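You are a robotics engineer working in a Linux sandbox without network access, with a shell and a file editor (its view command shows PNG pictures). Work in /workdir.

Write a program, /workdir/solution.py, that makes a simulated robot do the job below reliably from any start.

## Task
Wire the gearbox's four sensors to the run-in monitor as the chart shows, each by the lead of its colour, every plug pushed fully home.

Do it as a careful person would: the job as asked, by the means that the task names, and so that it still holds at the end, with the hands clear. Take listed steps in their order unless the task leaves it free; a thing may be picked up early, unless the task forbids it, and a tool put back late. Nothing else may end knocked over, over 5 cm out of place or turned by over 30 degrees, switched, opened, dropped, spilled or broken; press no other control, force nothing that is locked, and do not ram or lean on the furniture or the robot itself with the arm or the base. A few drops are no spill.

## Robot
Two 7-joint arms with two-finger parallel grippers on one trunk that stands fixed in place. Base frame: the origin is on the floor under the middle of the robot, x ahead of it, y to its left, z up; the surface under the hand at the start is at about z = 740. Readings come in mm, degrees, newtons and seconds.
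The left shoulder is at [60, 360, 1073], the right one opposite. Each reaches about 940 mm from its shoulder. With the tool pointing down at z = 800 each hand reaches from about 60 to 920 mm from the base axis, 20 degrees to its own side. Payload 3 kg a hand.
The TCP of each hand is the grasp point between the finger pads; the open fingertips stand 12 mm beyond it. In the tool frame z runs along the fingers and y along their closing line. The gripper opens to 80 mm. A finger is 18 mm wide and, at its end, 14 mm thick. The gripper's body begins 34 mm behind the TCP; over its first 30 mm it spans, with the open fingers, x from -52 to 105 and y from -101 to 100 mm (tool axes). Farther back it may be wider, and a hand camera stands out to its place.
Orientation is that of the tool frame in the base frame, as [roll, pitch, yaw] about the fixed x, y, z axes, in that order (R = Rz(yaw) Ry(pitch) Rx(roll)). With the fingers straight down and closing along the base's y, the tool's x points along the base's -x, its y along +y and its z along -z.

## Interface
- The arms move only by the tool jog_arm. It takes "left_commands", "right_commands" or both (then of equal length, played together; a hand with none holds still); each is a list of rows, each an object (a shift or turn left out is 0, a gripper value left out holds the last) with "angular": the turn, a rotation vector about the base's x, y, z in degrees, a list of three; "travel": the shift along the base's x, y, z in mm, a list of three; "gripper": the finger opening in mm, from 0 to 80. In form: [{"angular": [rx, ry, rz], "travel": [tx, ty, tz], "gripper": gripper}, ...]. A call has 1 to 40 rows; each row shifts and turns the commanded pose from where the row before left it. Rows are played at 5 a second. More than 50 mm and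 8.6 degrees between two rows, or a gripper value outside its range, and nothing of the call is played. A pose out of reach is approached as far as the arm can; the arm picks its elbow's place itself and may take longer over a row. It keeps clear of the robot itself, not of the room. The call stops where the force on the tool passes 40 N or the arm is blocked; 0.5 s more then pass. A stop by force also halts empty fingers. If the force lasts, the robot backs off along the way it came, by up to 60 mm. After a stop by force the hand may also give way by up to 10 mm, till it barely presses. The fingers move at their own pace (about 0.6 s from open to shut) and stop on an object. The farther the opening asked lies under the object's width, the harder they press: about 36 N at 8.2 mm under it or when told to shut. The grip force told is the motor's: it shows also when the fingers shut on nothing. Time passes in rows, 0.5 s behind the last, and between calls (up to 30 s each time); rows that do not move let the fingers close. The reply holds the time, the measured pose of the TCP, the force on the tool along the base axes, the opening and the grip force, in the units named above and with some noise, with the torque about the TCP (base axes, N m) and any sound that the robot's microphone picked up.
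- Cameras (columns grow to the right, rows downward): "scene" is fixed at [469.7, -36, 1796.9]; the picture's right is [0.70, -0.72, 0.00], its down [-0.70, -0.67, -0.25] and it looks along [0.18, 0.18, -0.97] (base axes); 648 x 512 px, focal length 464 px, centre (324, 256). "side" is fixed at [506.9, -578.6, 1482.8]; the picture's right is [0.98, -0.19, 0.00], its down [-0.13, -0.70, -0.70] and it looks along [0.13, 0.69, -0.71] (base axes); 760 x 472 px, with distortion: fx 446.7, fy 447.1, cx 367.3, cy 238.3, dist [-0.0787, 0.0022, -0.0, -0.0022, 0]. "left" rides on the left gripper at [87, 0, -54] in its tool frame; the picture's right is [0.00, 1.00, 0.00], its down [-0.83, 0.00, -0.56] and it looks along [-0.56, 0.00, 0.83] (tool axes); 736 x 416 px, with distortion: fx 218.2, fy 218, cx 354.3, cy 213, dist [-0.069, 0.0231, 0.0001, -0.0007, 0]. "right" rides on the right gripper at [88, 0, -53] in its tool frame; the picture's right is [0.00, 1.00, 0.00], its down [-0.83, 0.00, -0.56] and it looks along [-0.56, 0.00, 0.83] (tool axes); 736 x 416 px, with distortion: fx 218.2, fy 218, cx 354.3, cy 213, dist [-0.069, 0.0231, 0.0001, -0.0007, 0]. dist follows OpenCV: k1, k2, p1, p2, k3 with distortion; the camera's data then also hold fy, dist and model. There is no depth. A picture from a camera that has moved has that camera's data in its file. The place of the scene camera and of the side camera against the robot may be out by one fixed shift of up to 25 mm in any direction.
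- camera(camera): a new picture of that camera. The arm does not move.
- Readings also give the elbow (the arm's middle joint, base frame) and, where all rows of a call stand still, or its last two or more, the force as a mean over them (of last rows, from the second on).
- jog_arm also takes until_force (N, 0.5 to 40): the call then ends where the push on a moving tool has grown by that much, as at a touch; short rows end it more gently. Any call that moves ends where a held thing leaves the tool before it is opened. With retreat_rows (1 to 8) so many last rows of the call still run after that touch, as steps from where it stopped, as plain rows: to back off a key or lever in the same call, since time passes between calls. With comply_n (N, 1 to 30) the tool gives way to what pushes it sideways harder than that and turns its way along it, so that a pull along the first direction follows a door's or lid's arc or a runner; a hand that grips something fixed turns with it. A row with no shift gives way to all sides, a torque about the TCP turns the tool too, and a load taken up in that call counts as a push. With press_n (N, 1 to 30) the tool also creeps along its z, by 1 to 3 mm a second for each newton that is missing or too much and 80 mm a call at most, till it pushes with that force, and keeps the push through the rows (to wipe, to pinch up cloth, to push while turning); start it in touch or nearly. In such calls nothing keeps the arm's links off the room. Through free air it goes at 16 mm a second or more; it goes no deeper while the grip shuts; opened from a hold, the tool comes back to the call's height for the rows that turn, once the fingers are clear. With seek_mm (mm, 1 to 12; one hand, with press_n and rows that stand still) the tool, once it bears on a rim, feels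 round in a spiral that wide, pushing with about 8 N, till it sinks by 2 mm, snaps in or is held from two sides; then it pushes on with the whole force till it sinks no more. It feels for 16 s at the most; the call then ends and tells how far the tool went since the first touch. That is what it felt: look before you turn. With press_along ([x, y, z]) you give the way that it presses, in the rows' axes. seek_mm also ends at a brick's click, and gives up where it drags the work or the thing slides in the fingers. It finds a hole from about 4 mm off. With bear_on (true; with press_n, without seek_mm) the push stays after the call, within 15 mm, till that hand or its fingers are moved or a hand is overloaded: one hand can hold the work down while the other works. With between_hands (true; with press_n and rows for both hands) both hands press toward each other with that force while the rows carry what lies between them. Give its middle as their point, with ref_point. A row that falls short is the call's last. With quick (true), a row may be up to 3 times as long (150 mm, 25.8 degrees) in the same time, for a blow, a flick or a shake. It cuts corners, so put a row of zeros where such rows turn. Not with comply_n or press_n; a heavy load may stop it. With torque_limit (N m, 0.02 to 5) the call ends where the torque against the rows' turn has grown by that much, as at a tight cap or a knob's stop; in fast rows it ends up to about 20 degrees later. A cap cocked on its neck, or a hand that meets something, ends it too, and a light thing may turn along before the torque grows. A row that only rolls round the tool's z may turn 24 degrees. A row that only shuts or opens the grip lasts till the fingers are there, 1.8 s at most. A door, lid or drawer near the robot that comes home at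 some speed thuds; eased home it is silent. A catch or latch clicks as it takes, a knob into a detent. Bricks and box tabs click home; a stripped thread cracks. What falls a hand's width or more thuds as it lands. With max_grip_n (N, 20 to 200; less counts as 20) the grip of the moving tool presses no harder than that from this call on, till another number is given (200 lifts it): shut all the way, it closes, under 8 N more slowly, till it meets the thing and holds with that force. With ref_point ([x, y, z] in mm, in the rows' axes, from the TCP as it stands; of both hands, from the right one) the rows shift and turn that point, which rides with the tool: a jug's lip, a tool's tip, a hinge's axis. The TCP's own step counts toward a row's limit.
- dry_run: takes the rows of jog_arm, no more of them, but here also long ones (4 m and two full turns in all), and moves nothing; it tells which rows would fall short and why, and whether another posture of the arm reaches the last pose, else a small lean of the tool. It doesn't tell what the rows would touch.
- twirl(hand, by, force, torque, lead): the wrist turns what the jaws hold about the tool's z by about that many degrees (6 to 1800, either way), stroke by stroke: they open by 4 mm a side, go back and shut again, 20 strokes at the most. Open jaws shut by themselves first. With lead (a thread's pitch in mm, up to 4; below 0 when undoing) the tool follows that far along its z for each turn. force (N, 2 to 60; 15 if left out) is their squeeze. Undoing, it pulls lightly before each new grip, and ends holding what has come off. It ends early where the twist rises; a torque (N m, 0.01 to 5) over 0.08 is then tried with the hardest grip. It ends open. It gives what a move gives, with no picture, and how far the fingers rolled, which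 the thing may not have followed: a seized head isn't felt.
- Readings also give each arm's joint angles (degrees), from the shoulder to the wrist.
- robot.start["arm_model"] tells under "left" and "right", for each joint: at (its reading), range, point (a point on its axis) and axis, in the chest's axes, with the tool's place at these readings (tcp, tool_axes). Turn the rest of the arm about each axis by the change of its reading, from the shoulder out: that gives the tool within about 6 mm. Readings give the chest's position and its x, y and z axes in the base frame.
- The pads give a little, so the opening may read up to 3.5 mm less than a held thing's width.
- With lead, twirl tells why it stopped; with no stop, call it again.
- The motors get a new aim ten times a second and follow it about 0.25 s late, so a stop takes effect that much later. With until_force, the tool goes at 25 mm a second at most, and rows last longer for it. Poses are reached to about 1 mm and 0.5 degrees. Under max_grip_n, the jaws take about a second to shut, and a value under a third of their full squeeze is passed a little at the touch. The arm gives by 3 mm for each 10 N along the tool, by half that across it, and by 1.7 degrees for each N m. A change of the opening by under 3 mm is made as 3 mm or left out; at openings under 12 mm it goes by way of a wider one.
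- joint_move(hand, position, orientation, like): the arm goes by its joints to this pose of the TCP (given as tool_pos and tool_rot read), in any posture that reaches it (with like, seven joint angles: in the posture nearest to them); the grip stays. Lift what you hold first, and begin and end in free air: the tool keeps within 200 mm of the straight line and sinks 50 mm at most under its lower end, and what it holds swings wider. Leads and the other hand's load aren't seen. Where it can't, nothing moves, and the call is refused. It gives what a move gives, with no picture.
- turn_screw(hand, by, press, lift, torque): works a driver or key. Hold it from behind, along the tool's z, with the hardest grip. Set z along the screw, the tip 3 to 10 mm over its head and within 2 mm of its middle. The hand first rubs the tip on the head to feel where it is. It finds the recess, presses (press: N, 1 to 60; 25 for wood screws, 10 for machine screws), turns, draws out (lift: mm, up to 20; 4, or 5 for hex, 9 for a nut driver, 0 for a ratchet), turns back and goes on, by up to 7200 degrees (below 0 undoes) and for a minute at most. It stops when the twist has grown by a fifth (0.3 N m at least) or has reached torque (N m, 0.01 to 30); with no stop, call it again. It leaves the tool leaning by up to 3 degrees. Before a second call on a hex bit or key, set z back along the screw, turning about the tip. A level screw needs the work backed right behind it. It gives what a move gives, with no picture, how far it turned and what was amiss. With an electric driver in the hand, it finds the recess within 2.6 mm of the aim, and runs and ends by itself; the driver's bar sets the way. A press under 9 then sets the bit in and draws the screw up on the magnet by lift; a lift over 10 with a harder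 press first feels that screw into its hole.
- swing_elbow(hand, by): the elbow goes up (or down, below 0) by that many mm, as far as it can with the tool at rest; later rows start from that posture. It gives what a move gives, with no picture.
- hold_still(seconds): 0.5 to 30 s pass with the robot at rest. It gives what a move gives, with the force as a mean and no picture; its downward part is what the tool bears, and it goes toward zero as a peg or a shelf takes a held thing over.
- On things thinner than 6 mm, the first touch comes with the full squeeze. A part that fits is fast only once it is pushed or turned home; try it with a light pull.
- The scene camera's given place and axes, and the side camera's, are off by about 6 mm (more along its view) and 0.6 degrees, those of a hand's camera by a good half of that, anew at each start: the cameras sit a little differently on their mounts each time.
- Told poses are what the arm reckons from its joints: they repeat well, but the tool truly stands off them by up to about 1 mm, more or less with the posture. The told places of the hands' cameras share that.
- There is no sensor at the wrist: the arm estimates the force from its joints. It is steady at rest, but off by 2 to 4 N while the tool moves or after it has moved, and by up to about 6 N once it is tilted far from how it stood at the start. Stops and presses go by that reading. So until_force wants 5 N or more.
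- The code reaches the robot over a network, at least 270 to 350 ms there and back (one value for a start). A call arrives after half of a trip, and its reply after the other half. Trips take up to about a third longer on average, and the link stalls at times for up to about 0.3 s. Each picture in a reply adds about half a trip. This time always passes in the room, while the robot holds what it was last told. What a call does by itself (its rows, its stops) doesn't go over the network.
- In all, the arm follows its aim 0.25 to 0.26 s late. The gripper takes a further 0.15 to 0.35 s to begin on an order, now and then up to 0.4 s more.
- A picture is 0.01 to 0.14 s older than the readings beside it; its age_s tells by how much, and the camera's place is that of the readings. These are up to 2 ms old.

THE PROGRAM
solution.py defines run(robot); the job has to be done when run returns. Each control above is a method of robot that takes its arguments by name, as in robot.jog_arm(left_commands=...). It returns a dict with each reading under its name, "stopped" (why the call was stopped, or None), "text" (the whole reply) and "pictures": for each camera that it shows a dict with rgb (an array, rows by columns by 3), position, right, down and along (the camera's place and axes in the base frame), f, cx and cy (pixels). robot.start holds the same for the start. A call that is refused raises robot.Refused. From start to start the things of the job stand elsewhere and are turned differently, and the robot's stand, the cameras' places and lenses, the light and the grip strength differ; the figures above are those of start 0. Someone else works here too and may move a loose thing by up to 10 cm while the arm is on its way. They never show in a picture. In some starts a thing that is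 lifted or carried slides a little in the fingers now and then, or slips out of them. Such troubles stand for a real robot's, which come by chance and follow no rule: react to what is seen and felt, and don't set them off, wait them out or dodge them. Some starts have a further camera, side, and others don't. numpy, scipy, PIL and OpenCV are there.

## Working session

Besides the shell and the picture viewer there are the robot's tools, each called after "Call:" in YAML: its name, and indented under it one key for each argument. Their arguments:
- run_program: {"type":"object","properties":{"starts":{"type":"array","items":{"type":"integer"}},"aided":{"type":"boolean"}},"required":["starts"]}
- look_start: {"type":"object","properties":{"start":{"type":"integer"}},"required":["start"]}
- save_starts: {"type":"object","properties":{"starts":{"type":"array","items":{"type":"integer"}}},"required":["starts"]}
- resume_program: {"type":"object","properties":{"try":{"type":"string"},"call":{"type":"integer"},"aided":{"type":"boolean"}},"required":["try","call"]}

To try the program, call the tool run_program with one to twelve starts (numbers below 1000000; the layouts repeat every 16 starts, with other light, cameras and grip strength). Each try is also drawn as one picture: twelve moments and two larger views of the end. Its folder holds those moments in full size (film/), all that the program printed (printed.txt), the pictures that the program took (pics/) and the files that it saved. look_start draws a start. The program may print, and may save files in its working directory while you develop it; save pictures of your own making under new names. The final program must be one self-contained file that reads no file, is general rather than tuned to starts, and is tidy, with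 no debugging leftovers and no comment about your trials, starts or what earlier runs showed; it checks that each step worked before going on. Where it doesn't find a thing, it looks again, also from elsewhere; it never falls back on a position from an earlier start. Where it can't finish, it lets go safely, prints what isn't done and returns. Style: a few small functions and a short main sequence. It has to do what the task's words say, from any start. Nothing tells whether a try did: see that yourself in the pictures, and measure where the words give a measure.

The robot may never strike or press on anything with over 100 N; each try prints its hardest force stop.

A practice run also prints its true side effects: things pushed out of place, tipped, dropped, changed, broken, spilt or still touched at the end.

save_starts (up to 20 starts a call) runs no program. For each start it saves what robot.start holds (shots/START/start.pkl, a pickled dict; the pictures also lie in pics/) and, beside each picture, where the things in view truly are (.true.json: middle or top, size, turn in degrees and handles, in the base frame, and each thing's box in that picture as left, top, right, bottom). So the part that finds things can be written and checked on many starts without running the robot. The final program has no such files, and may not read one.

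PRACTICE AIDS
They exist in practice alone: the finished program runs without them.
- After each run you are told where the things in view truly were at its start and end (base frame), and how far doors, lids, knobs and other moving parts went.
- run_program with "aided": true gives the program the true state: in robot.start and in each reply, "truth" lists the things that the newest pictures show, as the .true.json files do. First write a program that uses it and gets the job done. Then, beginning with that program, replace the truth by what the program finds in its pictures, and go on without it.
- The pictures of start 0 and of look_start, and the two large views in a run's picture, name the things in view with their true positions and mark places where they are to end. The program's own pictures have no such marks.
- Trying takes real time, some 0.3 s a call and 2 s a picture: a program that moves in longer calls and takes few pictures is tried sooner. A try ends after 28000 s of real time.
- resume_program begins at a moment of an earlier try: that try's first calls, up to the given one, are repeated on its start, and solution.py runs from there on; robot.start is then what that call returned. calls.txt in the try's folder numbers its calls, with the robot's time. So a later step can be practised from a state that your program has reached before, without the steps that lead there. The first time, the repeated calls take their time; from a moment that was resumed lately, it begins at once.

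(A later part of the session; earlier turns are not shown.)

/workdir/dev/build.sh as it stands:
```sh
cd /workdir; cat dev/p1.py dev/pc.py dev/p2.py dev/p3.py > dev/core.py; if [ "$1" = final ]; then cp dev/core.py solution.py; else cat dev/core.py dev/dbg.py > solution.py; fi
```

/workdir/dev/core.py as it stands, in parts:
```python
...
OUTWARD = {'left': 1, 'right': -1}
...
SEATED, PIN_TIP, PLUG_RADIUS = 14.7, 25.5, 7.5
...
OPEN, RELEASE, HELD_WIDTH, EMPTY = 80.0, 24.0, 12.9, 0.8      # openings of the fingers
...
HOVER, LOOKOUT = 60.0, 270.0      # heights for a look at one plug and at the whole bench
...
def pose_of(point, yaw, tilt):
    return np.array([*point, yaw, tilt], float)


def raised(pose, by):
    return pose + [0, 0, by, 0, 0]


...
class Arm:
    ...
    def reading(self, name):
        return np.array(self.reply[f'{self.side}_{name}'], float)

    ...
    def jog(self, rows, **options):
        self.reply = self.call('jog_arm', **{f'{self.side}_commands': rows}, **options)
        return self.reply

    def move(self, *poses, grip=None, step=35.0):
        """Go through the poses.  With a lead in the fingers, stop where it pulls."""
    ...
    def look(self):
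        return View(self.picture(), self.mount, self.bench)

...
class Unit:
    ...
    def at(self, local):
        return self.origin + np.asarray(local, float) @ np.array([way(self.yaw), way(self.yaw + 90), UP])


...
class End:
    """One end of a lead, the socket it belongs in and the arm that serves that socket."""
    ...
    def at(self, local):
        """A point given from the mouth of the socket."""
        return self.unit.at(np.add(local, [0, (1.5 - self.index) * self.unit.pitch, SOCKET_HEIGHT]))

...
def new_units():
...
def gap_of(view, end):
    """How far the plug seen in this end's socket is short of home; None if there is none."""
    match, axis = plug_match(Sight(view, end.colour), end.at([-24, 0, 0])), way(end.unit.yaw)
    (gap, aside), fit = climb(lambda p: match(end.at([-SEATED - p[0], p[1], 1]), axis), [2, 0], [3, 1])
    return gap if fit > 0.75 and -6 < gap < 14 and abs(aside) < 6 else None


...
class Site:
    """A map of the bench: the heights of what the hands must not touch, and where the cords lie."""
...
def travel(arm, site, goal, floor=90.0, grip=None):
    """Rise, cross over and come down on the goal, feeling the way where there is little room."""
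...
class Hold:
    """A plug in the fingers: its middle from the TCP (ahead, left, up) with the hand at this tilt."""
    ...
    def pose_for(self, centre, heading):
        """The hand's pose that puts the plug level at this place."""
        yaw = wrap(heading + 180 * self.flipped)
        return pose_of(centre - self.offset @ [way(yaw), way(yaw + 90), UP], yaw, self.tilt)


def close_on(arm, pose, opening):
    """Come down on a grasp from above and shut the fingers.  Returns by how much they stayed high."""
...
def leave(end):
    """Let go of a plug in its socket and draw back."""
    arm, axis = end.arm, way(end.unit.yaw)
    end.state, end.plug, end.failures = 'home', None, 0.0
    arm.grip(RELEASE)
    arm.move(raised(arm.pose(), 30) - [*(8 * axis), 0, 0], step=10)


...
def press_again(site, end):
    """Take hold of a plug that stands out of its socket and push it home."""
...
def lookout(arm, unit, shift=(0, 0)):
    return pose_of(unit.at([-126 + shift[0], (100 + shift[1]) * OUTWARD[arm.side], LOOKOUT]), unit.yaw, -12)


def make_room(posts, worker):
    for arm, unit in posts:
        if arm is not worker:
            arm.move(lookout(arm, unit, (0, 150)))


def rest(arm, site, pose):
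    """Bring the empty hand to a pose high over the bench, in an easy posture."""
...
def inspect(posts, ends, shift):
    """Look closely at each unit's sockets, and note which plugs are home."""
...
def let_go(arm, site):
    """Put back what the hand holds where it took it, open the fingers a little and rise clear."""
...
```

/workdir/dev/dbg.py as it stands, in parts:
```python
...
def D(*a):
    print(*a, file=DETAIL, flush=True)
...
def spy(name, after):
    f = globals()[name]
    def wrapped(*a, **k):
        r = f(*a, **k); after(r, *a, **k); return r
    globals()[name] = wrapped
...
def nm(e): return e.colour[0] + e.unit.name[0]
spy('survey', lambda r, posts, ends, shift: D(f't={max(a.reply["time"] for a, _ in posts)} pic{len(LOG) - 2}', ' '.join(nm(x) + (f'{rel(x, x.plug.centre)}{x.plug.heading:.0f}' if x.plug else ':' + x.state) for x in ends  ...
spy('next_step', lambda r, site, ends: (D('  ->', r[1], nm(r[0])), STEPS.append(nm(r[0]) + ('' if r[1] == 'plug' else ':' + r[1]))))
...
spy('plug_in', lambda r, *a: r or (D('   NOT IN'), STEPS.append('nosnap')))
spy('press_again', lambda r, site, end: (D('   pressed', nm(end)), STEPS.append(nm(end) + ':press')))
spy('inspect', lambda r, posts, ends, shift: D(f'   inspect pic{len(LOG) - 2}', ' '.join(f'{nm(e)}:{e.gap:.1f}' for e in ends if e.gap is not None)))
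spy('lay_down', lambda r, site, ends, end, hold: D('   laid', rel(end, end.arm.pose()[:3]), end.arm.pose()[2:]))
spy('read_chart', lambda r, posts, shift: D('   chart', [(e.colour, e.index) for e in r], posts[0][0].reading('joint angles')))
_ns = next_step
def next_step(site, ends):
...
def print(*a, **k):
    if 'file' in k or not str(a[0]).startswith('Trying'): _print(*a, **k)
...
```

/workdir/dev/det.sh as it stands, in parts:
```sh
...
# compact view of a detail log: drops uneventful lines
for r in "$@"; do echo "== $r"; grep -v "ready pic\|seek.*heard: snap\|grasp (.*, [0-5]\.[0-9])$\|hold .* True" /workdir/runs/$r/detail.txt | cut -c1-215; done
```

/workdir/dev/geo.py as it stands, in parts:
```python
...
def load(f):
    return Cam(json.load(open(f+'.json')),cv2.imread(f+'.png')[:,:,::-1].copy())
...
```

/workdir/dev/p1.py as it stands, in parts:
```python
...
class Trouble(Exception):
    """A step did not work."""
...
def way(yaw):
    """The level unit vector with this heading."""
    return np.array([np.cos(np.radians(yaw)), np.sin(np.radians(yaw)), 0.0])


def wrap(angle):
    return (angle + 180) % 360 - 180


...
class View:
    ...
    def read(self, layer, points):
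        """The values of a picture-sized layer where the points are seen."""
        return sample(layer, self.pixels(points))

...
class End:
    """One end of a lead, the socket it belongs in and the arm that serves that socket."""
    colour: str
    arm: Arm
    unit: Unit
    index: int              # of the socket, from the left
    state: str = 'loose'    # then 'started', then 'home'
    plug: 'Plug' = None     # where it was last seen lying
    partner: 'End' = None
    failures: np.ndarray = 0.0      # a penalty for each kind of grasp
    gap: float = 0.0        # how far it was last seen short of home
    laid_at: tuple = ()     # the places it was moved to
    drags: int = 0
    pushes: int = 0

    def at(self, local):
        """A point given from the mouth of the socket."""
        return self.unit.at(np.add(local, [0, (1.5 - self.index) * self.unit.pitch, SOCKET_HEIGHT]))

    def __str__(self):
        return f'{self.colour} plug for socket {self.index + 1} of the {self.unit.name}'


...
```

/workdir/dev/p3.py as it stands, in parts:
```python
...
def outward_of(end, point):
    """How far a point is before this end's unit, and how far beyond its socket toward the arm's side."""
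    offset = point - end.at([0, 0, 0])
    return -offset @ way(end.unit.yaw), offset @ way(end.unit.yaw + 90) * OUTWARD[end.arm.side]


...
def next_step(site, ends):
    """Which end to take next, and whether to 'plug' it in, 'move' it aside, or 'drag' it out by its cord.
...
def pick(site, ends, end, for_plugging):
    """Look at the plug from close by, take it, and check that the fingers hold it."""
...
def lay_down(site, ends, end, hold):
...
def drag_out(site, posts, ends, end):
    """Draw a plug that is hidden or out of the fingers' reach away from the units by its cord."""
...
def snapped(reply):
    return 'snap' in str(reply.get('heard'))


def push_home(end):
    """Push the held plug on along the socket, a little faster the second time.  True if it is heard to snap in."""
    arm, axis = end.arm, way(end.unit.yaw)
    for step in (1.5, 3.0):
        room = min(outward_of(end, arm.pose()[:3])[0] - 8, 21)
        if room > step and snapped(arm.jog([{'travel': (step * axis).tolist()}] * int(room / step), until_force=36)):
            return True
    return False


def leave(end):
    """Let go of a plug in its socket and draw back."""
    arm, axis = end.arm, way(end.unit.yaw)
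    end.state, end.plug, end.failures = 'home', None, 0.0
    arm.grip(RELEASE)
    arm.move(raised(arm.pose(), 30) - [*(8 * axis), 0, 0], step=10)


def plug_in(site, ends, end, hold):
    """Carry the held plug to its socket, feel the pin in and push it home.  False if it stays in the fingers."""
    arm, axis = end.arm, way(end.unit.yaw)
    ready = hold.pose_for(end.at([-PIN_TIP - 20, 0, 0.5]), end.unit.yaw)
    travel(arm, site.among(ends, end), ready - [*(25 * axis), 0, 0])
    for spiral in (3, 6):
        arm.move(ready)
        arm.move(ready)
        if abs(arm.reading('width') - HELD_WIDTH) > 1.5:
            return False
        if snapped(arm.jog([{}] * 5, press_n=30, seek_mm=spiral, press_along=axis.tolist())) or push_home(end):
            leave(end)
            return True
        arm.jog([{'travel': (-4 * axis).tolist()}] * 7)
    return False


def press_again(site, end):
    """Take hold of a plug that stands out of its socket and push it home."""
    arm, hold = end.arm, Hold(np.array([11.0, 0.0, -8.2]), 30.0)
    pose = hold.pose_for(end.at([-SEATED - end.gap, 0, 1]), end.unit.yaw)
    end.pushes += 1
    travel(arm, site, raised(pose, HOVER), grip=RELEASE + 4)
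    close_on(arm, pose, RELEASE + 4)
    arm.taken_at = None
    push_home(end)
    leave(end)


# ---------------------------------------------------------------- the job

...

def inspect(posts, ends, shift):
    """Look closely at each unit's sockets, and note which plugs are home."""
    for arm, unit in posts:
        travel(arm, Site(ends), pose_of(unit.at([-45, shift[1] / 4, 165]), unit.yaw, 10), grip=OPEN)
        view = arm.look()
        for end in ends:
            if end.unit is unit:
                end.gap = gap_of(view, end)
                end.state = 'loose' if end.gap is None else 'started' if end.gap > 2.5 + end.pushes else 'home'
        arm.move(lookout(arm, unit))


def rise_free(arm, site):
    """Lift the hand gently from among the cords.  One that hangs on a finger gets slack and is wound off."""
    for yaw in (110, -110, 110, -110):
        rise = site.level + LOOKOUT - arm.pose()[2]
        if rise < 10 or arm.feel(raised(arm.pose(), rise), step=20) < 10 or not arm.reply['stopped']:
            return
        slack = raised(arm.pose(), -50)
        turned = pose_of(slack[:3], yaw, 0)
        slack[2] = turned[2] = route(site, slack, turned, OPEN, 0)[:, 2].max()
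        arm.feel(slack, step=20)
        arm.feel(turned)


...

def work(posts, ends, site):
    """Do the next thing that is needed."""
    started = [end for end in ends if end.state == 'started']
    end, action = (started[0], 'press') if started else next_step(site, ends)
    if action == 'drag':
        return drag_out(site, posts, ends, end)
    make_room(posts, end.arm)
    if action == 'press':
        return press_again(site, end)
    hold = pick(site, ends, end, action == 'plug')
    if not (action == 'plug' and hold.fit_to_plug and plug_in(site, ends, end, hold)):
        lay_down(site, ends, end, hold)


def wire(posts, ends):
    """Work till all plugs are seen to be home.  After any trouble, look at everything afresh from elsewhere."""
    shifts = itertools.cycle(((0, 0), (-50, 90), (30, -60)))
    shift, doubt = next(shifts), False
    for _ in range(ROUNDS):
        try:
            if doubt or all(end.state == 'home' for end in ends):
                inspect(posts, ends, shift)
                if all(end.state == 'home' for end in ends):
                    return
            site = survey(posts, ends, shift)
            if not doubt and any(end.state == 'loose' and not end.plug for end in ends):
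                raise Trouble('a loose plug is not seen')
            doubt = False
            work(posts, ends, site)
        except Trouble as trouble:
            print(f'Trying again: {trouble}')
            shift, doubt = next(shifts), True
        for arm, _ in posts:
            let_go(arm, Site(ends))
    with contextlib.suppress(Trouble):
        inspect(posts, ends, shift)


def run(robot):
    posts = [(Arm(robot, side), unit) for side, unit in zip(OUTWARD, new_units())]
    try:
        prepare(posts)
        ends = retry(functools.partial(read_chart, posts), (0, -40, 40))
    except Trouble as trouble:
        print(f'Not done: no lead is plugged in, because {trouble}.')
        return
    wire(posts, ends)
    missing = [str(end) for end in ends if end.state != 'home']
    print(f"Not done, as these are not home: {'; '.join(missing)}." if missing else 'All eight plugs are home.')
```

View /workdir/v/a.png

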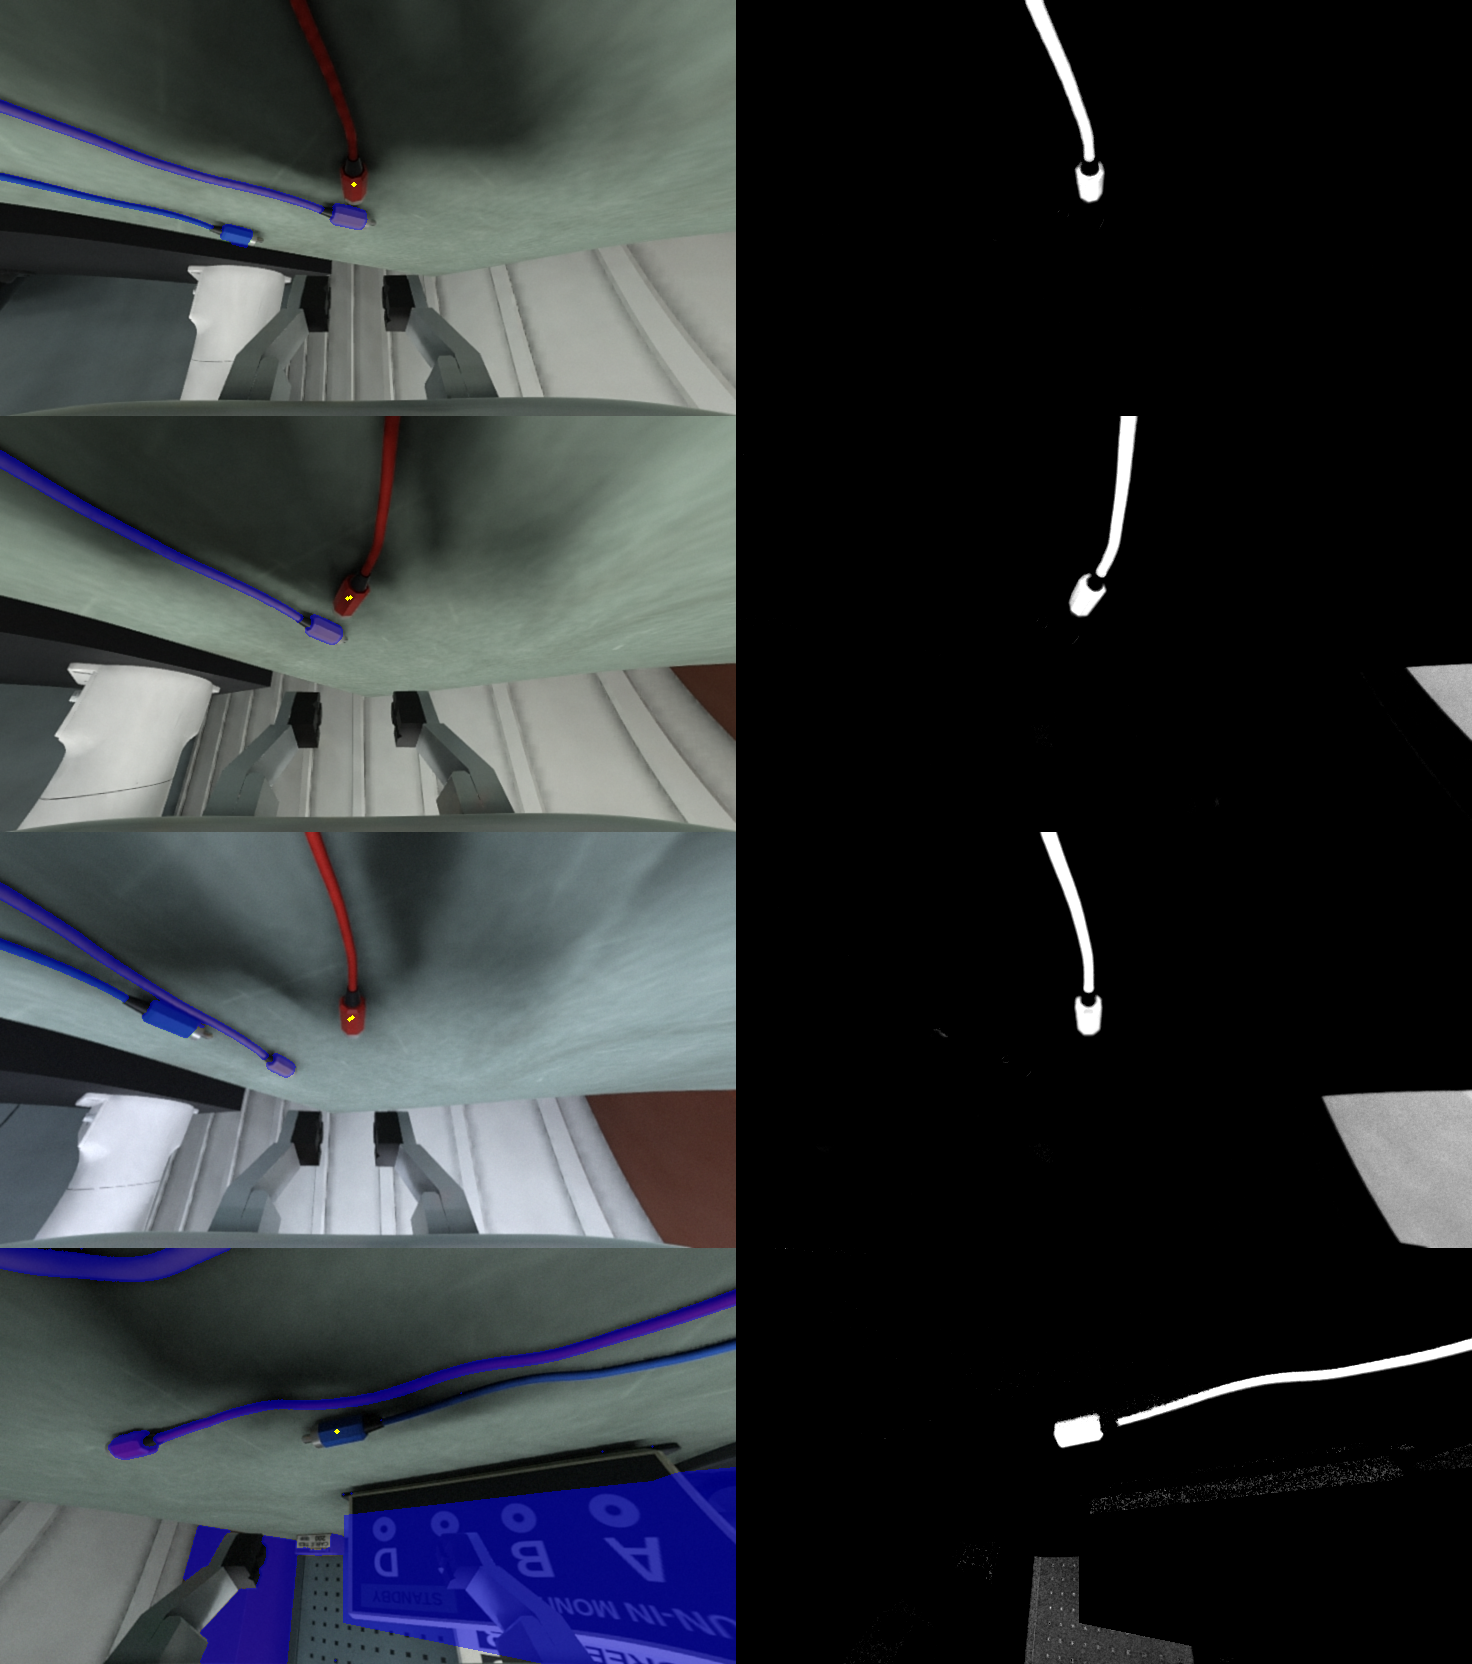

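```bash
cd /workdir; python - <<'E'
import glob,re,numpy as np
rel=[]
for f in sorted(glob.glob('runs/0[23]*/detail.txt')):
    ls=[l for l in open(f) if 'inspect' in l]
    if not ls: continue
    g=dict((k,float(v)) for k,v in re.findall(r'(\w\w):(-?[\d.]+)',ls[-1]))
    for u in 'gm':
        x=np.array([g.get(c+u,np.nan) for c in 'rygb'])
        if np.isfinite(x).all(): rel.append([u=='m',np.median(x),*(x-np.median(x))])
rel=np.array(rel); np.set_printoptions(precision=2,suppress=True)
for m in (0,1):
    r=rel[rel[:,0]==m][:,1:]; print(len(r),r.min(0),r.mean(0),r.max(0))
E
tail -3 runs/030_start88/calls.txt
cat > dev/mkprobe.py <<'E'
import sys,pickle,numpy as np
run=sys.argv[1]
log=pickle.load(open(f'runs/{run}/log.pkl','rb')); st=pickle.load(open(f'runs/{run}/states.pkl','rb'))[-1]
cam={l['side']:(l['mount'].tolist(),np.asarray(l['bench']).tolist()) for l in log if l['bench'] is not None}
ends=[(d['colour'],d['side'],d['unit'][0].tolist(),float(d['unit'][1]),int(d['index'])) for d in st[2]]
print(f'''
def restore(robot, state='home'):
    posts = [(Arm(robot, side), unit) for side, unit in zip(OUTWARD, new_units())]; ends = []
    for arm, _ in posts: arm.mount, arm.bench = map(np.array, {cam!r}[arm.side])
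    for colour, side, origin, yaw, index in {ends!r}:
        arm, unit = posts[side == 'right']; unit.origin, unit.yaw = np.array(origin), yaw
        ends.append(End(colour, arm, unit, index, state))
    for a, b in zip(ends[::2], ends[1::2]): a.partner, b.partner = b, a
    return posts, ends
''')
E
cat dev/core.py dev/dbg.py > solution.py; python dev/mkprobe.py 030_start88 >> solution.py; cat >> solution.py <<'E'
def _run(robot):
    posts, ends = restore(robot)
    for k, pull in ((0, 3), (3, 4.5), (4, 6), (7, 8)):
        end = ends[k]; arm = end.arm; hold = Hold(np.array([11.0, 0.0, -8.2]), 30.0); site = Site(ends)
        make_room(posts, arm)
        pose = hold.pose_for(end.at([-SEATED, 0, 1]), end.unit.yaw)
        travel(arm, site, raised(pose, HOVER), grip=RELEASE + 4); close_on(arm, pose, RELEASE + 4)
        print(nm(end), 'held', arm.pose(), arm.reading('width'))
        for i in range(int(pull / 1.5)):
            r = arm.jog([{'travel': [-1.5, 0, 0]}, {}, {}]); print('  ', arm.pose()[0], arm.reading('wrist_force'), r.get('heard'))
        leave(end); let_go(arm, site); rest(arm, site, lookout(arm, end.unit))
    inspect(posts, ends, (0, 0)); print([(nm(e), e.gap and round(e.gap, 1), e.state) for e in ends])
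E
```

```text
34 [-1.7  -0.85 -0.35 -0.25 -0.7 ] [-0.99 -0.23  0.1   0.27 -0.06] [0.6  0.5  1.25 1.8  0.4 ]
35 [-2.8  -0.55 -1.05 -0.3  -0.85] [-0.82 -0.   -0.18  0.24 -0.1 ] [0.4  0.8  0.7  0.75 0.7 ]
340 821.7 s jog_arm
341 822.1 s camera
342 824.9 s jog_arm
```

Call:
resume_program:
  try: "030_start88"
  call: 342

```text
start 88: the program crashed; ended at 991 s after 69 calls; force stops 0; side effects: none; picture: runs/032_start88/film.png
truly, at the start (base frame, mm): red lead middle [548.0, -101.0, 743.0]; red plug middle [503.0, 178.0, 747.0], turned 7.0 degrees; red plug middle [603.0, -379.0, 747.0], turned 10.0 degrees; blue lead middle [524.0, 45.0, 743.0]; blue plug middle [536.0, 327.0, 747.0], turned -3.0 degrees; blue plug middle [512.0, -232.0, 747.0], turned 13.0 degrees; yellow lead middle [345.0, -82.0, 743.0]; yellow plug middle [310.0, 190.0, 747.0], turned -5.0 degrees; yellow plug middle [402.0, -355.0, 747.0], turned 8.0 degrees; green lead middle [331.0, -14.0, 743.0]; green plug middle [352.0, 270.0, 747.0], turned -4.0 degrees; green plug middle [304.0, -296.0, 747.0], turned -5.0 degrees
truly, at the end (base frame, mm): red lead middle [473.0, 33.0, 757.0]; red plug middle [570.0, 240.0, 786.0], turned -88.0 degrees; red plug middle [570.0, -186.0, 786.0], turned -93.0 degrees; blue lead middle [438.0, 47.0, 758.0]; blue plug middle [570.0, 180.0, 786.0], turned -90.0 degrees; blue plug middle [567.0, -82.0, 786.0], turned 90.0 degrees; yellow lead middle [451.0, -54.0, 762.0]; yellow plug middle [569.0, 120.0, 786.0], turned -89.0 degrees; yellow plug middle [569.0, -238.0, 787.0], turned 83.0 degrees; green lead middle [430.0, -24.0, 759.0]; green plug middle [569.0, 60.0, 786.0], turned -89.0 degrees; green plug middle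 [570.0, -134.0, 786.0], turned 91.0 degrees
rg held [558.6 240.2 793.3   0.   30. ] 12.8
   558.6 [ 3.6 -0.8  0.9] None
   558.5 [10.6 -0.4  0.9] None
ym held [ 558.8 -238.3  793.5    0.4   30.1] 13.0
   558.8 [ 1.3 -2.4  1.8] None
   558.8 [ 8.5 -2.1  1.9] None
   558.7 [11.8 -2.4  1.8] None
gg held [558.1  60.3 793.9   0.2  30.3] 12.8
   558.1 [4.4 0.9 1.5] None
   558.0 [10.5  0.3  1.4] None
   558.0 [13.2 -0.7  1.5] None
   557.2 [14.9 -0.7  1.8] None
bm held [557.7 -82.5 793.3   0.   30. ] 12.8
   557.7 [ 2.4 -1.4  0.3] None
   557.6 [6.2 0.  0.2] None
   557.5 [11.1 -0.1  0.2] None
   556.4 [11.4  0.6  0.8] None
   555.0 [11.2  0.1  1. ] None

Traceback (most recent call last):
  File "solution.py", line 1266, in run
    try: _run(robot)
         ~~~~^^^^^^^
  File "solution.py", line 1290, in _run
    inspect(posts, ends, (0, 0)); print([(nm(e), e.gap and round(e.gap, 1), e.state) for e in ends])
    ~~~~~~~^^^^^^^^^^^^^^^^^^^^^
  File "solution.py", line 1239, in wrapped
    r = f(*a, **k); after(r, *a, **k); return r
  File "solution.py", line 1096, in inspect
    end.gap = gap_of(view, end)
              ~~~~~~^^^^^^^^^^^
  File "solution.py", line 559, in gap_of
    match, axis = plug_match(Sight(view, end.colour), end.at([-24, 0, 0])), way(end.unit.yaw)
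                             ~~~~~^^^^^^^^^^^^^^^^^^
  File "solution.py", line 458, in __init__
    hues, saturation, self.light = cv2.split(cv2.cvtColor(view.rgb / view.bench, cv2.COLOR_RGB2HSV))
                                             ~~~~~~~~~~~~^^^^^^^^^^^^^^^^^^^^^^^^^^^^^^^^^^^^^^^^^^
cv2.error: OpenCV(4.12.0) /io/opencv/modules/imgproc/src/color.simd_helpers.hpp:94: error: (-2:Unspecified error) in function 'cv::impl::{anonymous}::CvtHelper<VScn, VDcn, VDepth, sizePolicy>::CvtHelper(cv::InputArray, cv::OutputArray, int) [with VScn = cv::impl::{anonymous}::Set<3, 4>; VDcn = cv::impl::{anonymous}::Set<3>; VDepth = cv::impl::{anonymous}::Set<0, 5>; cv::impl::{anonymous}::SizePolicy sizePolicy = cv::impl::<unnamed>::NONE; cv::InputArray = const cv::_InputArray&; cv::OutputArray = const cv::_OutputArray&]'
> Unsupported depth of input image:
>     'VDepth::contains(depth)'
> where
>     'depth' is 6 (CV_64F)
```

```bash
cd /workdir; sed -i "s/arm.mount, arm.bench = map(np.array, {cam!r}\[arm.side\])/arm.mount, arm.bench = (np.array(v, np.float32) for v in {cam!r}[arm.side])/" dev/mkprobe.py
cat > dev/probe_press.py <<'E'
def depths(posts, ends, tag):
    out = {}
    for arm, unit in posts:
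        travel(arm, Site(ends), pose_of(unit.at([-45, 0, 165]), unit.yaw, 10), grip=OPEN)
        view = arm.look()
        for end in ends:
            if end.unit is unit:
                t = min((t for t in TRUTH[0] if 'plug' in t['name']), key=lambda t: np.linalg.norm(t['centre'] - end.at([-15, 0, 0])))
                out[nm(end)] = f"{np.round(t['centre'], 2).tolist()} {gap_of(view, end):.1f}"
        arm.move(lookout(arm, unit))
    print(tag); [print('  ', k, v) for k, v in out.items()]
def _run(robot):
    posts, ends = restore(robot)
    depths(posts, ends, 'before')
    for end in ends:
        end.gap = 0; make_room(posts, end.arm)
        try: press_again(Site(ends), end)
        except Trouble as e: print(nm(end), e)
        let_go(end.arm, Site(ends))
    for arm, unit in posts: rest(arm, Site(ends), lookout(arm, unit))
    depths(posts, ends, 'after')
E
cat dev/core.py dev/dbg.py > solution.py; python dev/mkprobe.py 030_start85 >> solution.py; cat dev/probe_press.py >> solution.py; tail -1 runs/030_start85/calls.txt
```

```text
372 787.4 s jog_arm
```

Call:
resume_program:
  try: "030_start85"
  call: 372
  aided: true

```text
start 85: the program ran to its end; ended at 1098 s after 118 calls; force stops 9, the hardest at 60 N; side effects: none; picture: runs/033_start85/film.png
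truly, at the start (base frame, mm): red lead middle [680.0, 25.0, 743.0]; red plug middle [664.0, 309.0, 747.0], turned 3.0 degrees; red plug middle [694.0, -259.0, 747.0], turned 3.0 degrees; blue lead middle [633.0, 37.0, 743.0]; blue plug middle [629.0, 319.0, 747.0], turned -1.0 degrees; blue plug middle [632.0, -246.0, 747.0], turned 0.0 degrees; yellow lead middle [584.0, 35.0, 743.0]; yellow plug middle [577.0, 320.0, 747.0], turned 2.0 degrees; yellow plug middle [591.0, -250.0, 747.0], turned 2.0 degrees; green lead middle [647.0, 182.0, 744.0]; green plug middle [680.0, 460.0, 747.0], turned -9.0 degrees; green plug middle [602.0, -95.0, 747.0], turned -7.0 degrees
truly, at the end (base frame, mm): red lead middle [654.0, 118.0, 758.0]; red plug middle [720.0, 340.0, 786.0], turned -90.0 degrees; red plug middle [720.0, -86.0, 786.0], turned 90.0 degrees; blue lead middle [638.0, 87.0, 755.0]; blue plug middle [720.0, 280.0, 786.0], turned -90.0 degrees; blue plug middle [720.0, 18.0, 786.0], turned 90.0 degrees; yellow lead middle [604.0, 43.0, 767.0]; yellow plug middle [720.0, 220.0, 786.0], turned -91.0 degrees; yellow plug middle [720.0, -138.0, 786.0], turned -90.0 degrees; green lead middle [632.0, 143.0, 766.0]; green plug middle [720.0, 160.0, 786.0], turned -89.0 degrees; green plug middle [720.0, -34.0, 786.0], turned -90.0 degrees
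before
   rg [720.0, 340.0, 786.0] -1.1
   yg [720.0, 220.0, 786.0] -1.1
   gg [719.0, 160.0, 785.0] 0.3
   bg [719.0, 280.0, 786.0] -1.0
   rm [718.0, -86.0, 786.0] -0.0
   ym [720.0, -138.0, 785.0] -0.5
   gm [719.0, -34.0, 786.0] -0.0
   bm [719.0, 18.0, 787.0] -1.0
after
   rg [720.0, 340.0, 786.0] -1.1
   yg [720.0, 220.0, 786.0] -1.2
   gg [720.0, 160.0, 786.0] -1.0
   bg [720.0, 280.0, 786.0] -1.2
   rm [720.0, -86.0, 786.0] -1.0
   ym [720.0, -138.0, 786.0] -1.3
   gm [720.0, -34.0, 786.0] -0.8
   bm [720.0, 18.0, 786.0] -1.2
rg:press rm:press yg:press ym:press gg:press gm:press bg:press bm:press
```

```bash
cd /workdir; grep jog runs/033_start85/detail.txt | cut -c1-170; python - <<'E'
import glob,re,numpy as np
n=[]
for f in sorted(glob.glob('runs/0[23]*/detail.txt')):
    ls=[l for l in open(f) if 'inspect' in l]
    if not ls: continue
    g=dict((k,float(v)) for k,v in re.findall(r'(\w\w):(-?[\d.]+)',ls[-1]))
    if len(g)<8: continue
    d=np.concatenate([(x:=np.array([g[c+u] for c in 'rygb']))-x.min() for u in 'gm'])
    n.append([(d>t).sum() for t in (.5,.7,.9,1.2,1.5)])
    if '030' in f: print(f[5:16],d.round(1))
print(np.mean(n,0))
E
```

```text
     jog l 823.4 36 [708.9 340.2 793.3   0.1  29. ] [-0.5  4.7  1.4] 12.8 ['stopped in row 10: force rose']
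     jog l 825.3 36 [709.1 340.2 793.3  -0.   28. ] [-2.   3.   1.5] 12.8 ['stopped in row 5: force passed its limit at 44 N (the readings are from after the stop)']
     jog r 857.1 36 [710.7 -86.2 794.3   0.4  29.9] [-3.5  1.   0.4] 12.8 ['stopped in row 11: force rose']
     jog r 859.1 36 [710.8 -86.2 794.4   0.5  29.5] [-3.3  0.5  1.7] 12.8 ['stopped in row 5: force passed its limit at 43 N (the readings are from after the stop)']
     jog l 890.0 36 [709.2 219.9 794.1  -0.1  29.1] [-3.6  3.7  3.1] 13.0 ['stopped in row 10: force rose']
     jog l 891.9 36 [709.9 219.9 794.   -0.3  28. ] [-3.1  3.3  1.5] 12.8 ['stopped in row 5: force passed its limit at 47 N (the readings are from after the stop)']
     jog r 924.6 36 [ 710.7 -138.2  795.4    0.2   28.8] [-5.5  2.7  2.5] 12.8 ['stopped in row 10: force rose']
     jog r 926.4 36 [ 711.  -138.1  795.3    0.2   27.7] [-5.   1.3  3.1] 12.8 ['stopped in row 5: force passed its limit at 46 N (the readings are from after the stop)']
     jog l 957.8 36 [709.7 160.  795.2  -0.2  28.9] [-2.4  6.   2. ] 12.8 ['stopped in row 10: force rose']
     jog l 959.7 36 [710.1 159.9 795.5  -0.1  27.9] [-3.2  6.2  1.6] 12.8 ['stopped in row 5: force passed its limit at 44 N (the readings are from after the stop)']
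     jog r 992.1 36 [711.  -34.  794.7   0.2  29.6] [-2.9 -2.2  2.5] 12.8 ['stopped in row 10: force rose']
     jog r 993.9 36 [711.1 -34.  794.7   0.2  29.1] [-5.3 -2.4  2.8] 12.8 ['stopped in row 5: force passed its limit at 44 N (the readings are from after the stop)']
     jog l 1025.3 36 [710.4 280.2 794.5  -0.2  29.3] [-1.6  2.9  4.6] 12.8 ['stopped in row 10: force rose']
     jog l 1027.2 36 [710.5 280.1 794.5  -0.1  28.9] [-1.8  4.   5.6] 12.8 ['stopped in row 5: force passed its limit at 46 N (the readings are from after the stop)']
     jog r 1059.1 36 [710.6  18.2 793.9   0.2  29.5] [-3.2  0.4 -2.4] 12.8 ['stopped in row 10: force rose']
     jog r 1061.0 36 [710.7  18.2 793.1   0.2  29.7] [-4.3 -1.7 -1. ] 12.8 ['stopped in row 5: force passed its limit at 45 N (the readings are from after the stop)']
030_start68 [0.  0.6 0.7 0.9 0.4 0.6 0.4 0. ]
030_start72 [0.  0.1 0.2 0.1 0.  0.1 0.7 0.4]
030_start75 [0.  0.3 0.4 0.1 0.2 0.  0.4 0.1]
030_start79 [0.1 0.3 0.1 0.  0.  0.4 0.6 0.7]
030_start80 [0.  0.4 0.7 0.2 0.  0.1 0.7 0.4]
030_start81 [0.1 0.  0.1 0.1 0.  0.2 0.6 0.6]
030_start82 [0.  0.4 0.5 0.1 1.8 0.  1.2 0.8]
030_start83 [0.  0.2 0.3 0.1 0.5 0.  1.  1. ]
030_start84 [0.2 0.  0.5 0.  0.1 0.  0.5 1. ]
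030_start85 [0.  0.3 1.6 0.5 0.8 1.1 0.9 0. ]
030_start87 [0.  0.3 0.7 0.7 0.2 0.  0.6 0.2]
030_start88 [0.2 0.3 0.1 0.  0.6 0.  0.7 0.2]
[2.44117647 1.61764706 0.82352941 0.32352941 0.20588235]
```

```bash
cd /workdir; cat dev/core.py dev/dbg.py > solution.py; python dev/mkprobe.py 030_start88 >> solution.py; cat >> solution.py <<'E'
def _run(robot):
    posts, ends = restore(robot)
    for k, outs in ((7, (1.5, 2.5, 3.5, 5, 7)),):
        end = ends[k]; arm = end.arm; hold = Hold(np.array([11.0, 0.0, -8.2]), 30.0); site = Site(ends)
        make_room(posts, arm)
        pose = hold.pose_for(end.at([-SEATED, 0, 1]), end.unit.yaw)
        travel(arm, site, raised(pose, HOVER), grip=RELEASE + 4); close_on(arm, pose, RELEASE + 4)
        x0 = arm.pose()[0]
        def step(d):
            r = arm.jog([{'travel': [d, 0, 0]}, {}]); return f"{arm.pose()[0] - x0:.1f}/{arm.reading('wrist_force')[0]:.0f}" + (str(r['heard']) if r.get('heard') else '')
        for out in outs:
            s = []
            while arm.pose()[0] > x0 - out and len(s) < 40: s.append(step(-1.0))
            print('out', out, ' '.join(s[-8:])); s = []
            while arm.reading('wrist_force')[0] > -30 and len(s) < 40: s.append(step(1.0))
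            print('   in', ' '.join(s[-14:]))
        leave(end)
E
```

```text
(no output)
```

Call:
resume_program:
  try: "030_start88"
  call: 342

```text
start 88: the program ran to its end; ended at 1054 s after 169 calls; force stops 0; side effects: none; picture: runs/034_start88/film.png
truly, at the start (base frame, mm): red lead middle [548.0, -101.0, 743.0]; red plug middle [503.0, 178.0, 747.0], turned 7.0 degrees; red plug middle [603.0, -379.0, 747.0], turned 10.0 degrees; blue lead middle [524.0, 45.0, 743.0]; blue plug middle [536.0, 327.0, 747.0], turned -3.0 degrees; blue plug middle [512.0, -232.0, 747.0], turned 13.0 degrees; yellow lead middle [345.0, -82.0, 743.0]; yellow plug middle [310.0, 190.0, 747.0], turned -5.0 degrees; yellow plug middle [402.0, -355.0, 747.0], turned 8.0 degrees; green lead middle [331.0, -14.0, 743.0]; green plug middle [352.0, 270.0, 747.0], turned -4.0 degrees; green plug middle [304.0, -296.0, 747.0], turned -5.0 degrees
truly, at the end (base frame, mm): red lead middle [473.0, 32.0, 757.0]; red plug middle [570.0, 240.0, 786.0], turned -88.0 degrees; red plug middle [570.0, -186.0, 786.0], turned -93.0 degrees; blue lead middle [439.0, 47.0, 758.0]; blue plug middle [570.0, 180.0, 786.0], turned -90.0 degrees; blue plug middle [570.0, -82.0, 786.0], turned 90.0 degrees; yellow lead middle [451.0, -55.0, 761.0]; yellow plug middle [569.0, 120.0, 786.0], turned -88.0 degrees; yellow plug middle [569.0, -238.0, 787.0], turned 86.0 degrees; green lead middle [430.0, -24.0, 759.0]; green plug middle [570.0, 60.0, 786.0], turned -89.0 degrees; green plug middle [570.0, -134.0, 786.0], turned 91.0 degrees
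out 1.5 0.0/4 0.0/6 -0.1/11 -0.7/12 -1.2/12 -2.3/12
   in -2.3/3 -2.3/0 -2.3/-4 -2.3/-7 -2.3/-10 -1.1/-11 0.3/-11 0.4/-12 0.4/-16 0.4/-18 0.4/-22 0.4/-26 0.5/-28 0.6/-33
out 2.5 0.5/-5 0.5/0 0.4/3 0.4/6 0.4/9 -0.5/11 -1.2/11 -3.2/11
   in -3.2/-0 -3.2/-4 -3.2/-7 -3.1/-10 -3.0/-11 -2.0/-11 -0.9/-11 0.4/-13 0.4/-16 0.4/-19 0.5/-23 0.5/-26 0.5/-29 0.5/-34
out 3.5 0.4/-1 0.4/2 0.4/5 0.3/9 -0.4/11 -1.0/11 -2.3/10 -5.1/6
   in -5.2/-8 -4.7/-9 -4.1/-10 -3.0/-12 -2.1/-13 -1.3/-12 0.1/-13 0.2/-12 0.5/-16 0.5/-19 0.5/-22 0.6/-27 0.6/-30 0.6/-34
out 5 0.5/2 0.5/5 0.4/9 -0.3/10 -1.5/10 -2.5/10 -3.1/11 -7.8/1pop
   in -5.4/-8 -4.7/-8 -4.2/-10 -3.2/-11 -2.3/-11 -1.2/-11 -0.1/-11snap 0.6/-12 0.6/-14 0.6/-18 0.6/-20 0.6/-25 0.6/-28 0.7/-32
out 7 0.6/4 0.5/7 0.5/11 -0.4/11 -1.8/12 -2.6/12 -3.7/10 -7.6/3pop
   in -5.5/-6 -4.5/-8 -4.4/-10 -3.6/-11 -2.8/-12 -2.0/-12 -1.0/-12snap 0.2/-12 0.4/-15 0.5/-19 0.5/-22 0.5/-26 0.5/-29 0.5/-32
```

```bash
cd /workdir; python - <<'E'
p='dev/p3.py'; s=open(p).read()
old=s[s.index('def push_home'):s.index('def leave')]
s=s.replace(old,'''def push(end, step):
    """Push the held plug along its socket till it goes no farther.  True if it is heard to snap in."""
    arm, axis = end.arm, way(end.unit.yaw)
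    count = int(min(outward_of(end, arm.pose()[:3])[0] - 8, 21) / step)
    return count > 0 and snapped(arm.jog([{'travel': (step * axis).tolist()}] * count, until_force=36))


''')
s=s.replace("""def leave(end):
    \"\"\"Let go of a plug in its socket and draw back.\"\"\"
    arm, axis = end.arm, way(end.unit.yaw)
    end.state, end.plug, end.failures = 'home', None, 0.0
""","""def leave(end, state):
    \"\"\"Let go of a plug in its socket and draw back.\"\"\"
    arm, axis = end.arm, way(end.unit.yaw)
    end.state, end.plug, end.failures = state, None, 0.0
""")
s=s.replace("""        if snapped(arm.jog([{}] * 5, press_n=30, seek_mm=spiral, press_along=axis.tolist())) or push_home(end):
            leave(end)
""","""        search = arm.jog([{}] * 5, press_n=30, seek_mm=spiral, press_along=axis.tolist())
        if snapped(search) or push(end, 1.5) or push(end, 3.0):
            leave(end, 'in')
""")
old=s[s.index('def press_again'):s.index('# ---------------------------------------------------------------- the job')]
s=s.replace(old,'''def press_home(site, end):
    """Take hold of a plug in its socket and push it to its stop."""
    arm, hold = end.arm, Hold(np.array([11.0, 0.0, -8.2]), 30.0)
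    pose = hold.pose_for(end.at([-SEATED - max(end.gap, 0), 0, 1]), end.unit.yaw)
    end.presses += 1
    travel(arm, site, raised(pose, HOVER), grip=RELEASE + 4)
    close_on(arm, pose, RELEASE + 4)
    arm.taken_at = None
    push(end, 1.5)
    leave(end, 'home')


''')
old=s[s.index('def inspect'):s.index('def rise_free')]
s=s.replace(old,'''def inspect(posts, ends, shift):
    """Look closely at each unit's sockets.  A plug is home if it was pressed and sits as deep as the others."""
    for arm, unit in posts:
        travel(arm, Site(ends), pose_of(unit.at([-45, shift[1] / 4, 165]), unit.yaw, 10), grip=OPEN)
        view = arm.look()
        gaps = {end: gap_of(view, end) for end in ends if end.unit is unit}
        deepest = min([1.5] + [gap for gap in gaps.values() if gap is not None])
        for end, gap in gaps.items():
            if gap is None:
                end.state, end.gap = 'loose', 0.0
            else:
                pressed, level = end.state == 'home' or end.presses > 2, gap - deepest < 1 + end.presses / 3
                end.state, end.gap, end.plug = 'home' if pressed and level else 'in', gap, None
        arm.move(lookout(arm, unit))


''')
old=s[s.index('def work'):s.index('def wire')]
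s=s.replace(old,'''def handle_lead(posts, ends, site):
    """Do the next thing that a loose plug needs.  This may draw the others out of their sockets a little."""
    end, action = next_step(site, ends)
    for other in ends:
        if other.state == 'home':
            other.state = 'in'
    if action == 'drag':
        return drag_out(site, posts, ends, end)
    make_room(posts, end.arm)
    hold = pick(site, ends, end, action == 'plug')
    if not (action == 'plug' and hold.fit_to_plug and plug_in(site, ends, end, hold)):
        lay_down(site, ends, end, hold)


def press_all(posts, ends, site):
    for arm, _ in posts:
        make_room(posts, arm)
        for end in sorted(ends, key=lambda end: (end.presses, end.index)):
            if end.arm is arm and end.state == 'in':
                press_home(site, end)
        rise_free(arm, site)


''')
s=s.replace("""            if not doubt and any(end.state == 'loose' and not end.plug for end in ends):
                raise Trouble('a loose plug is not seen')
            doubt = False
            work(posts, ends, site)
""","""            loose = [end for end in ends if end.state == 'loose']
            if not doubt and not all(end.plug for end in loose):
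                raise Trouble('a loose plug is not seen')
            doubt = False
            (handle_lead if loose else press_all)(posts, ends, site)
""")
s=s.replace("Not done, as these are not home:","Not done, as these are not surely home:")
open(p,'w').write(s)
p='dev/p1.py'; s=open(p).read()
s=s.replace("state: str = 'loose'    # then 'started', then 'home'","state: str = 'loose'    # then 'in' its socket, then pressed 'home'").replace("pushes: int = 0","presses: int = 0")
open(p,'w').write(s)
p='dev/dbg.py'; s=open(p).read()
s=s.replace("spy('press_again', lambda r, site, end: (D('   pressed', nm(end)), STEPS.append(nm(end) + ':press')))","spy('press_home', lambda r, site, end: STEPS.append('P' if end.presses == 1 else nm(end) + ':press'))")
s=s.replace("for e in ends if e.gap is not None)","for e in ends if e.state != 'loose')").replace("for x in ends if x.state != 'home')))","for x in ends if x.state == 'loose')))")
s=s.replace("_ns = next_step","""_rf = rise_free
def rise_free(arm, site):
    yaw = arm.pose()[3]; _rf(arm, site)
    if abs(wrap(arm.pose()[3] - yaw)) > 5: D('   UNHOOKED', arm.pose()); STEPS.append('hook')
_ns = next_step""")
open(p,'w').write(s)
E
sed -i 's/seek.\*heard: snap/seek.*heard: snap\\| 36 \\[.*\\[.stopped in row 1[0-2]: force rose/' dev/det.sh; cat dev/det.sh
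sh dev/build.sh; grep -n "pushes\|press_again\|push_home\|'started'" solution.py; python -c "import ast;ast.parse(open('solution.py').read())"
```

```text
#!/bin/sh
# compact view of a detail log: drops uneventful lines
for r in "$@"; do echo "== $r"; grep -v "ready pic\|seek.*heard: snap\| 36 \[.*\[.stopped in row 1[0-2]: force rose\|grasp (.*, [0-5]\.[0-9])$\|hold .* True" /workdir/runs/$r/detail.txt | cut -c1-215; done
```

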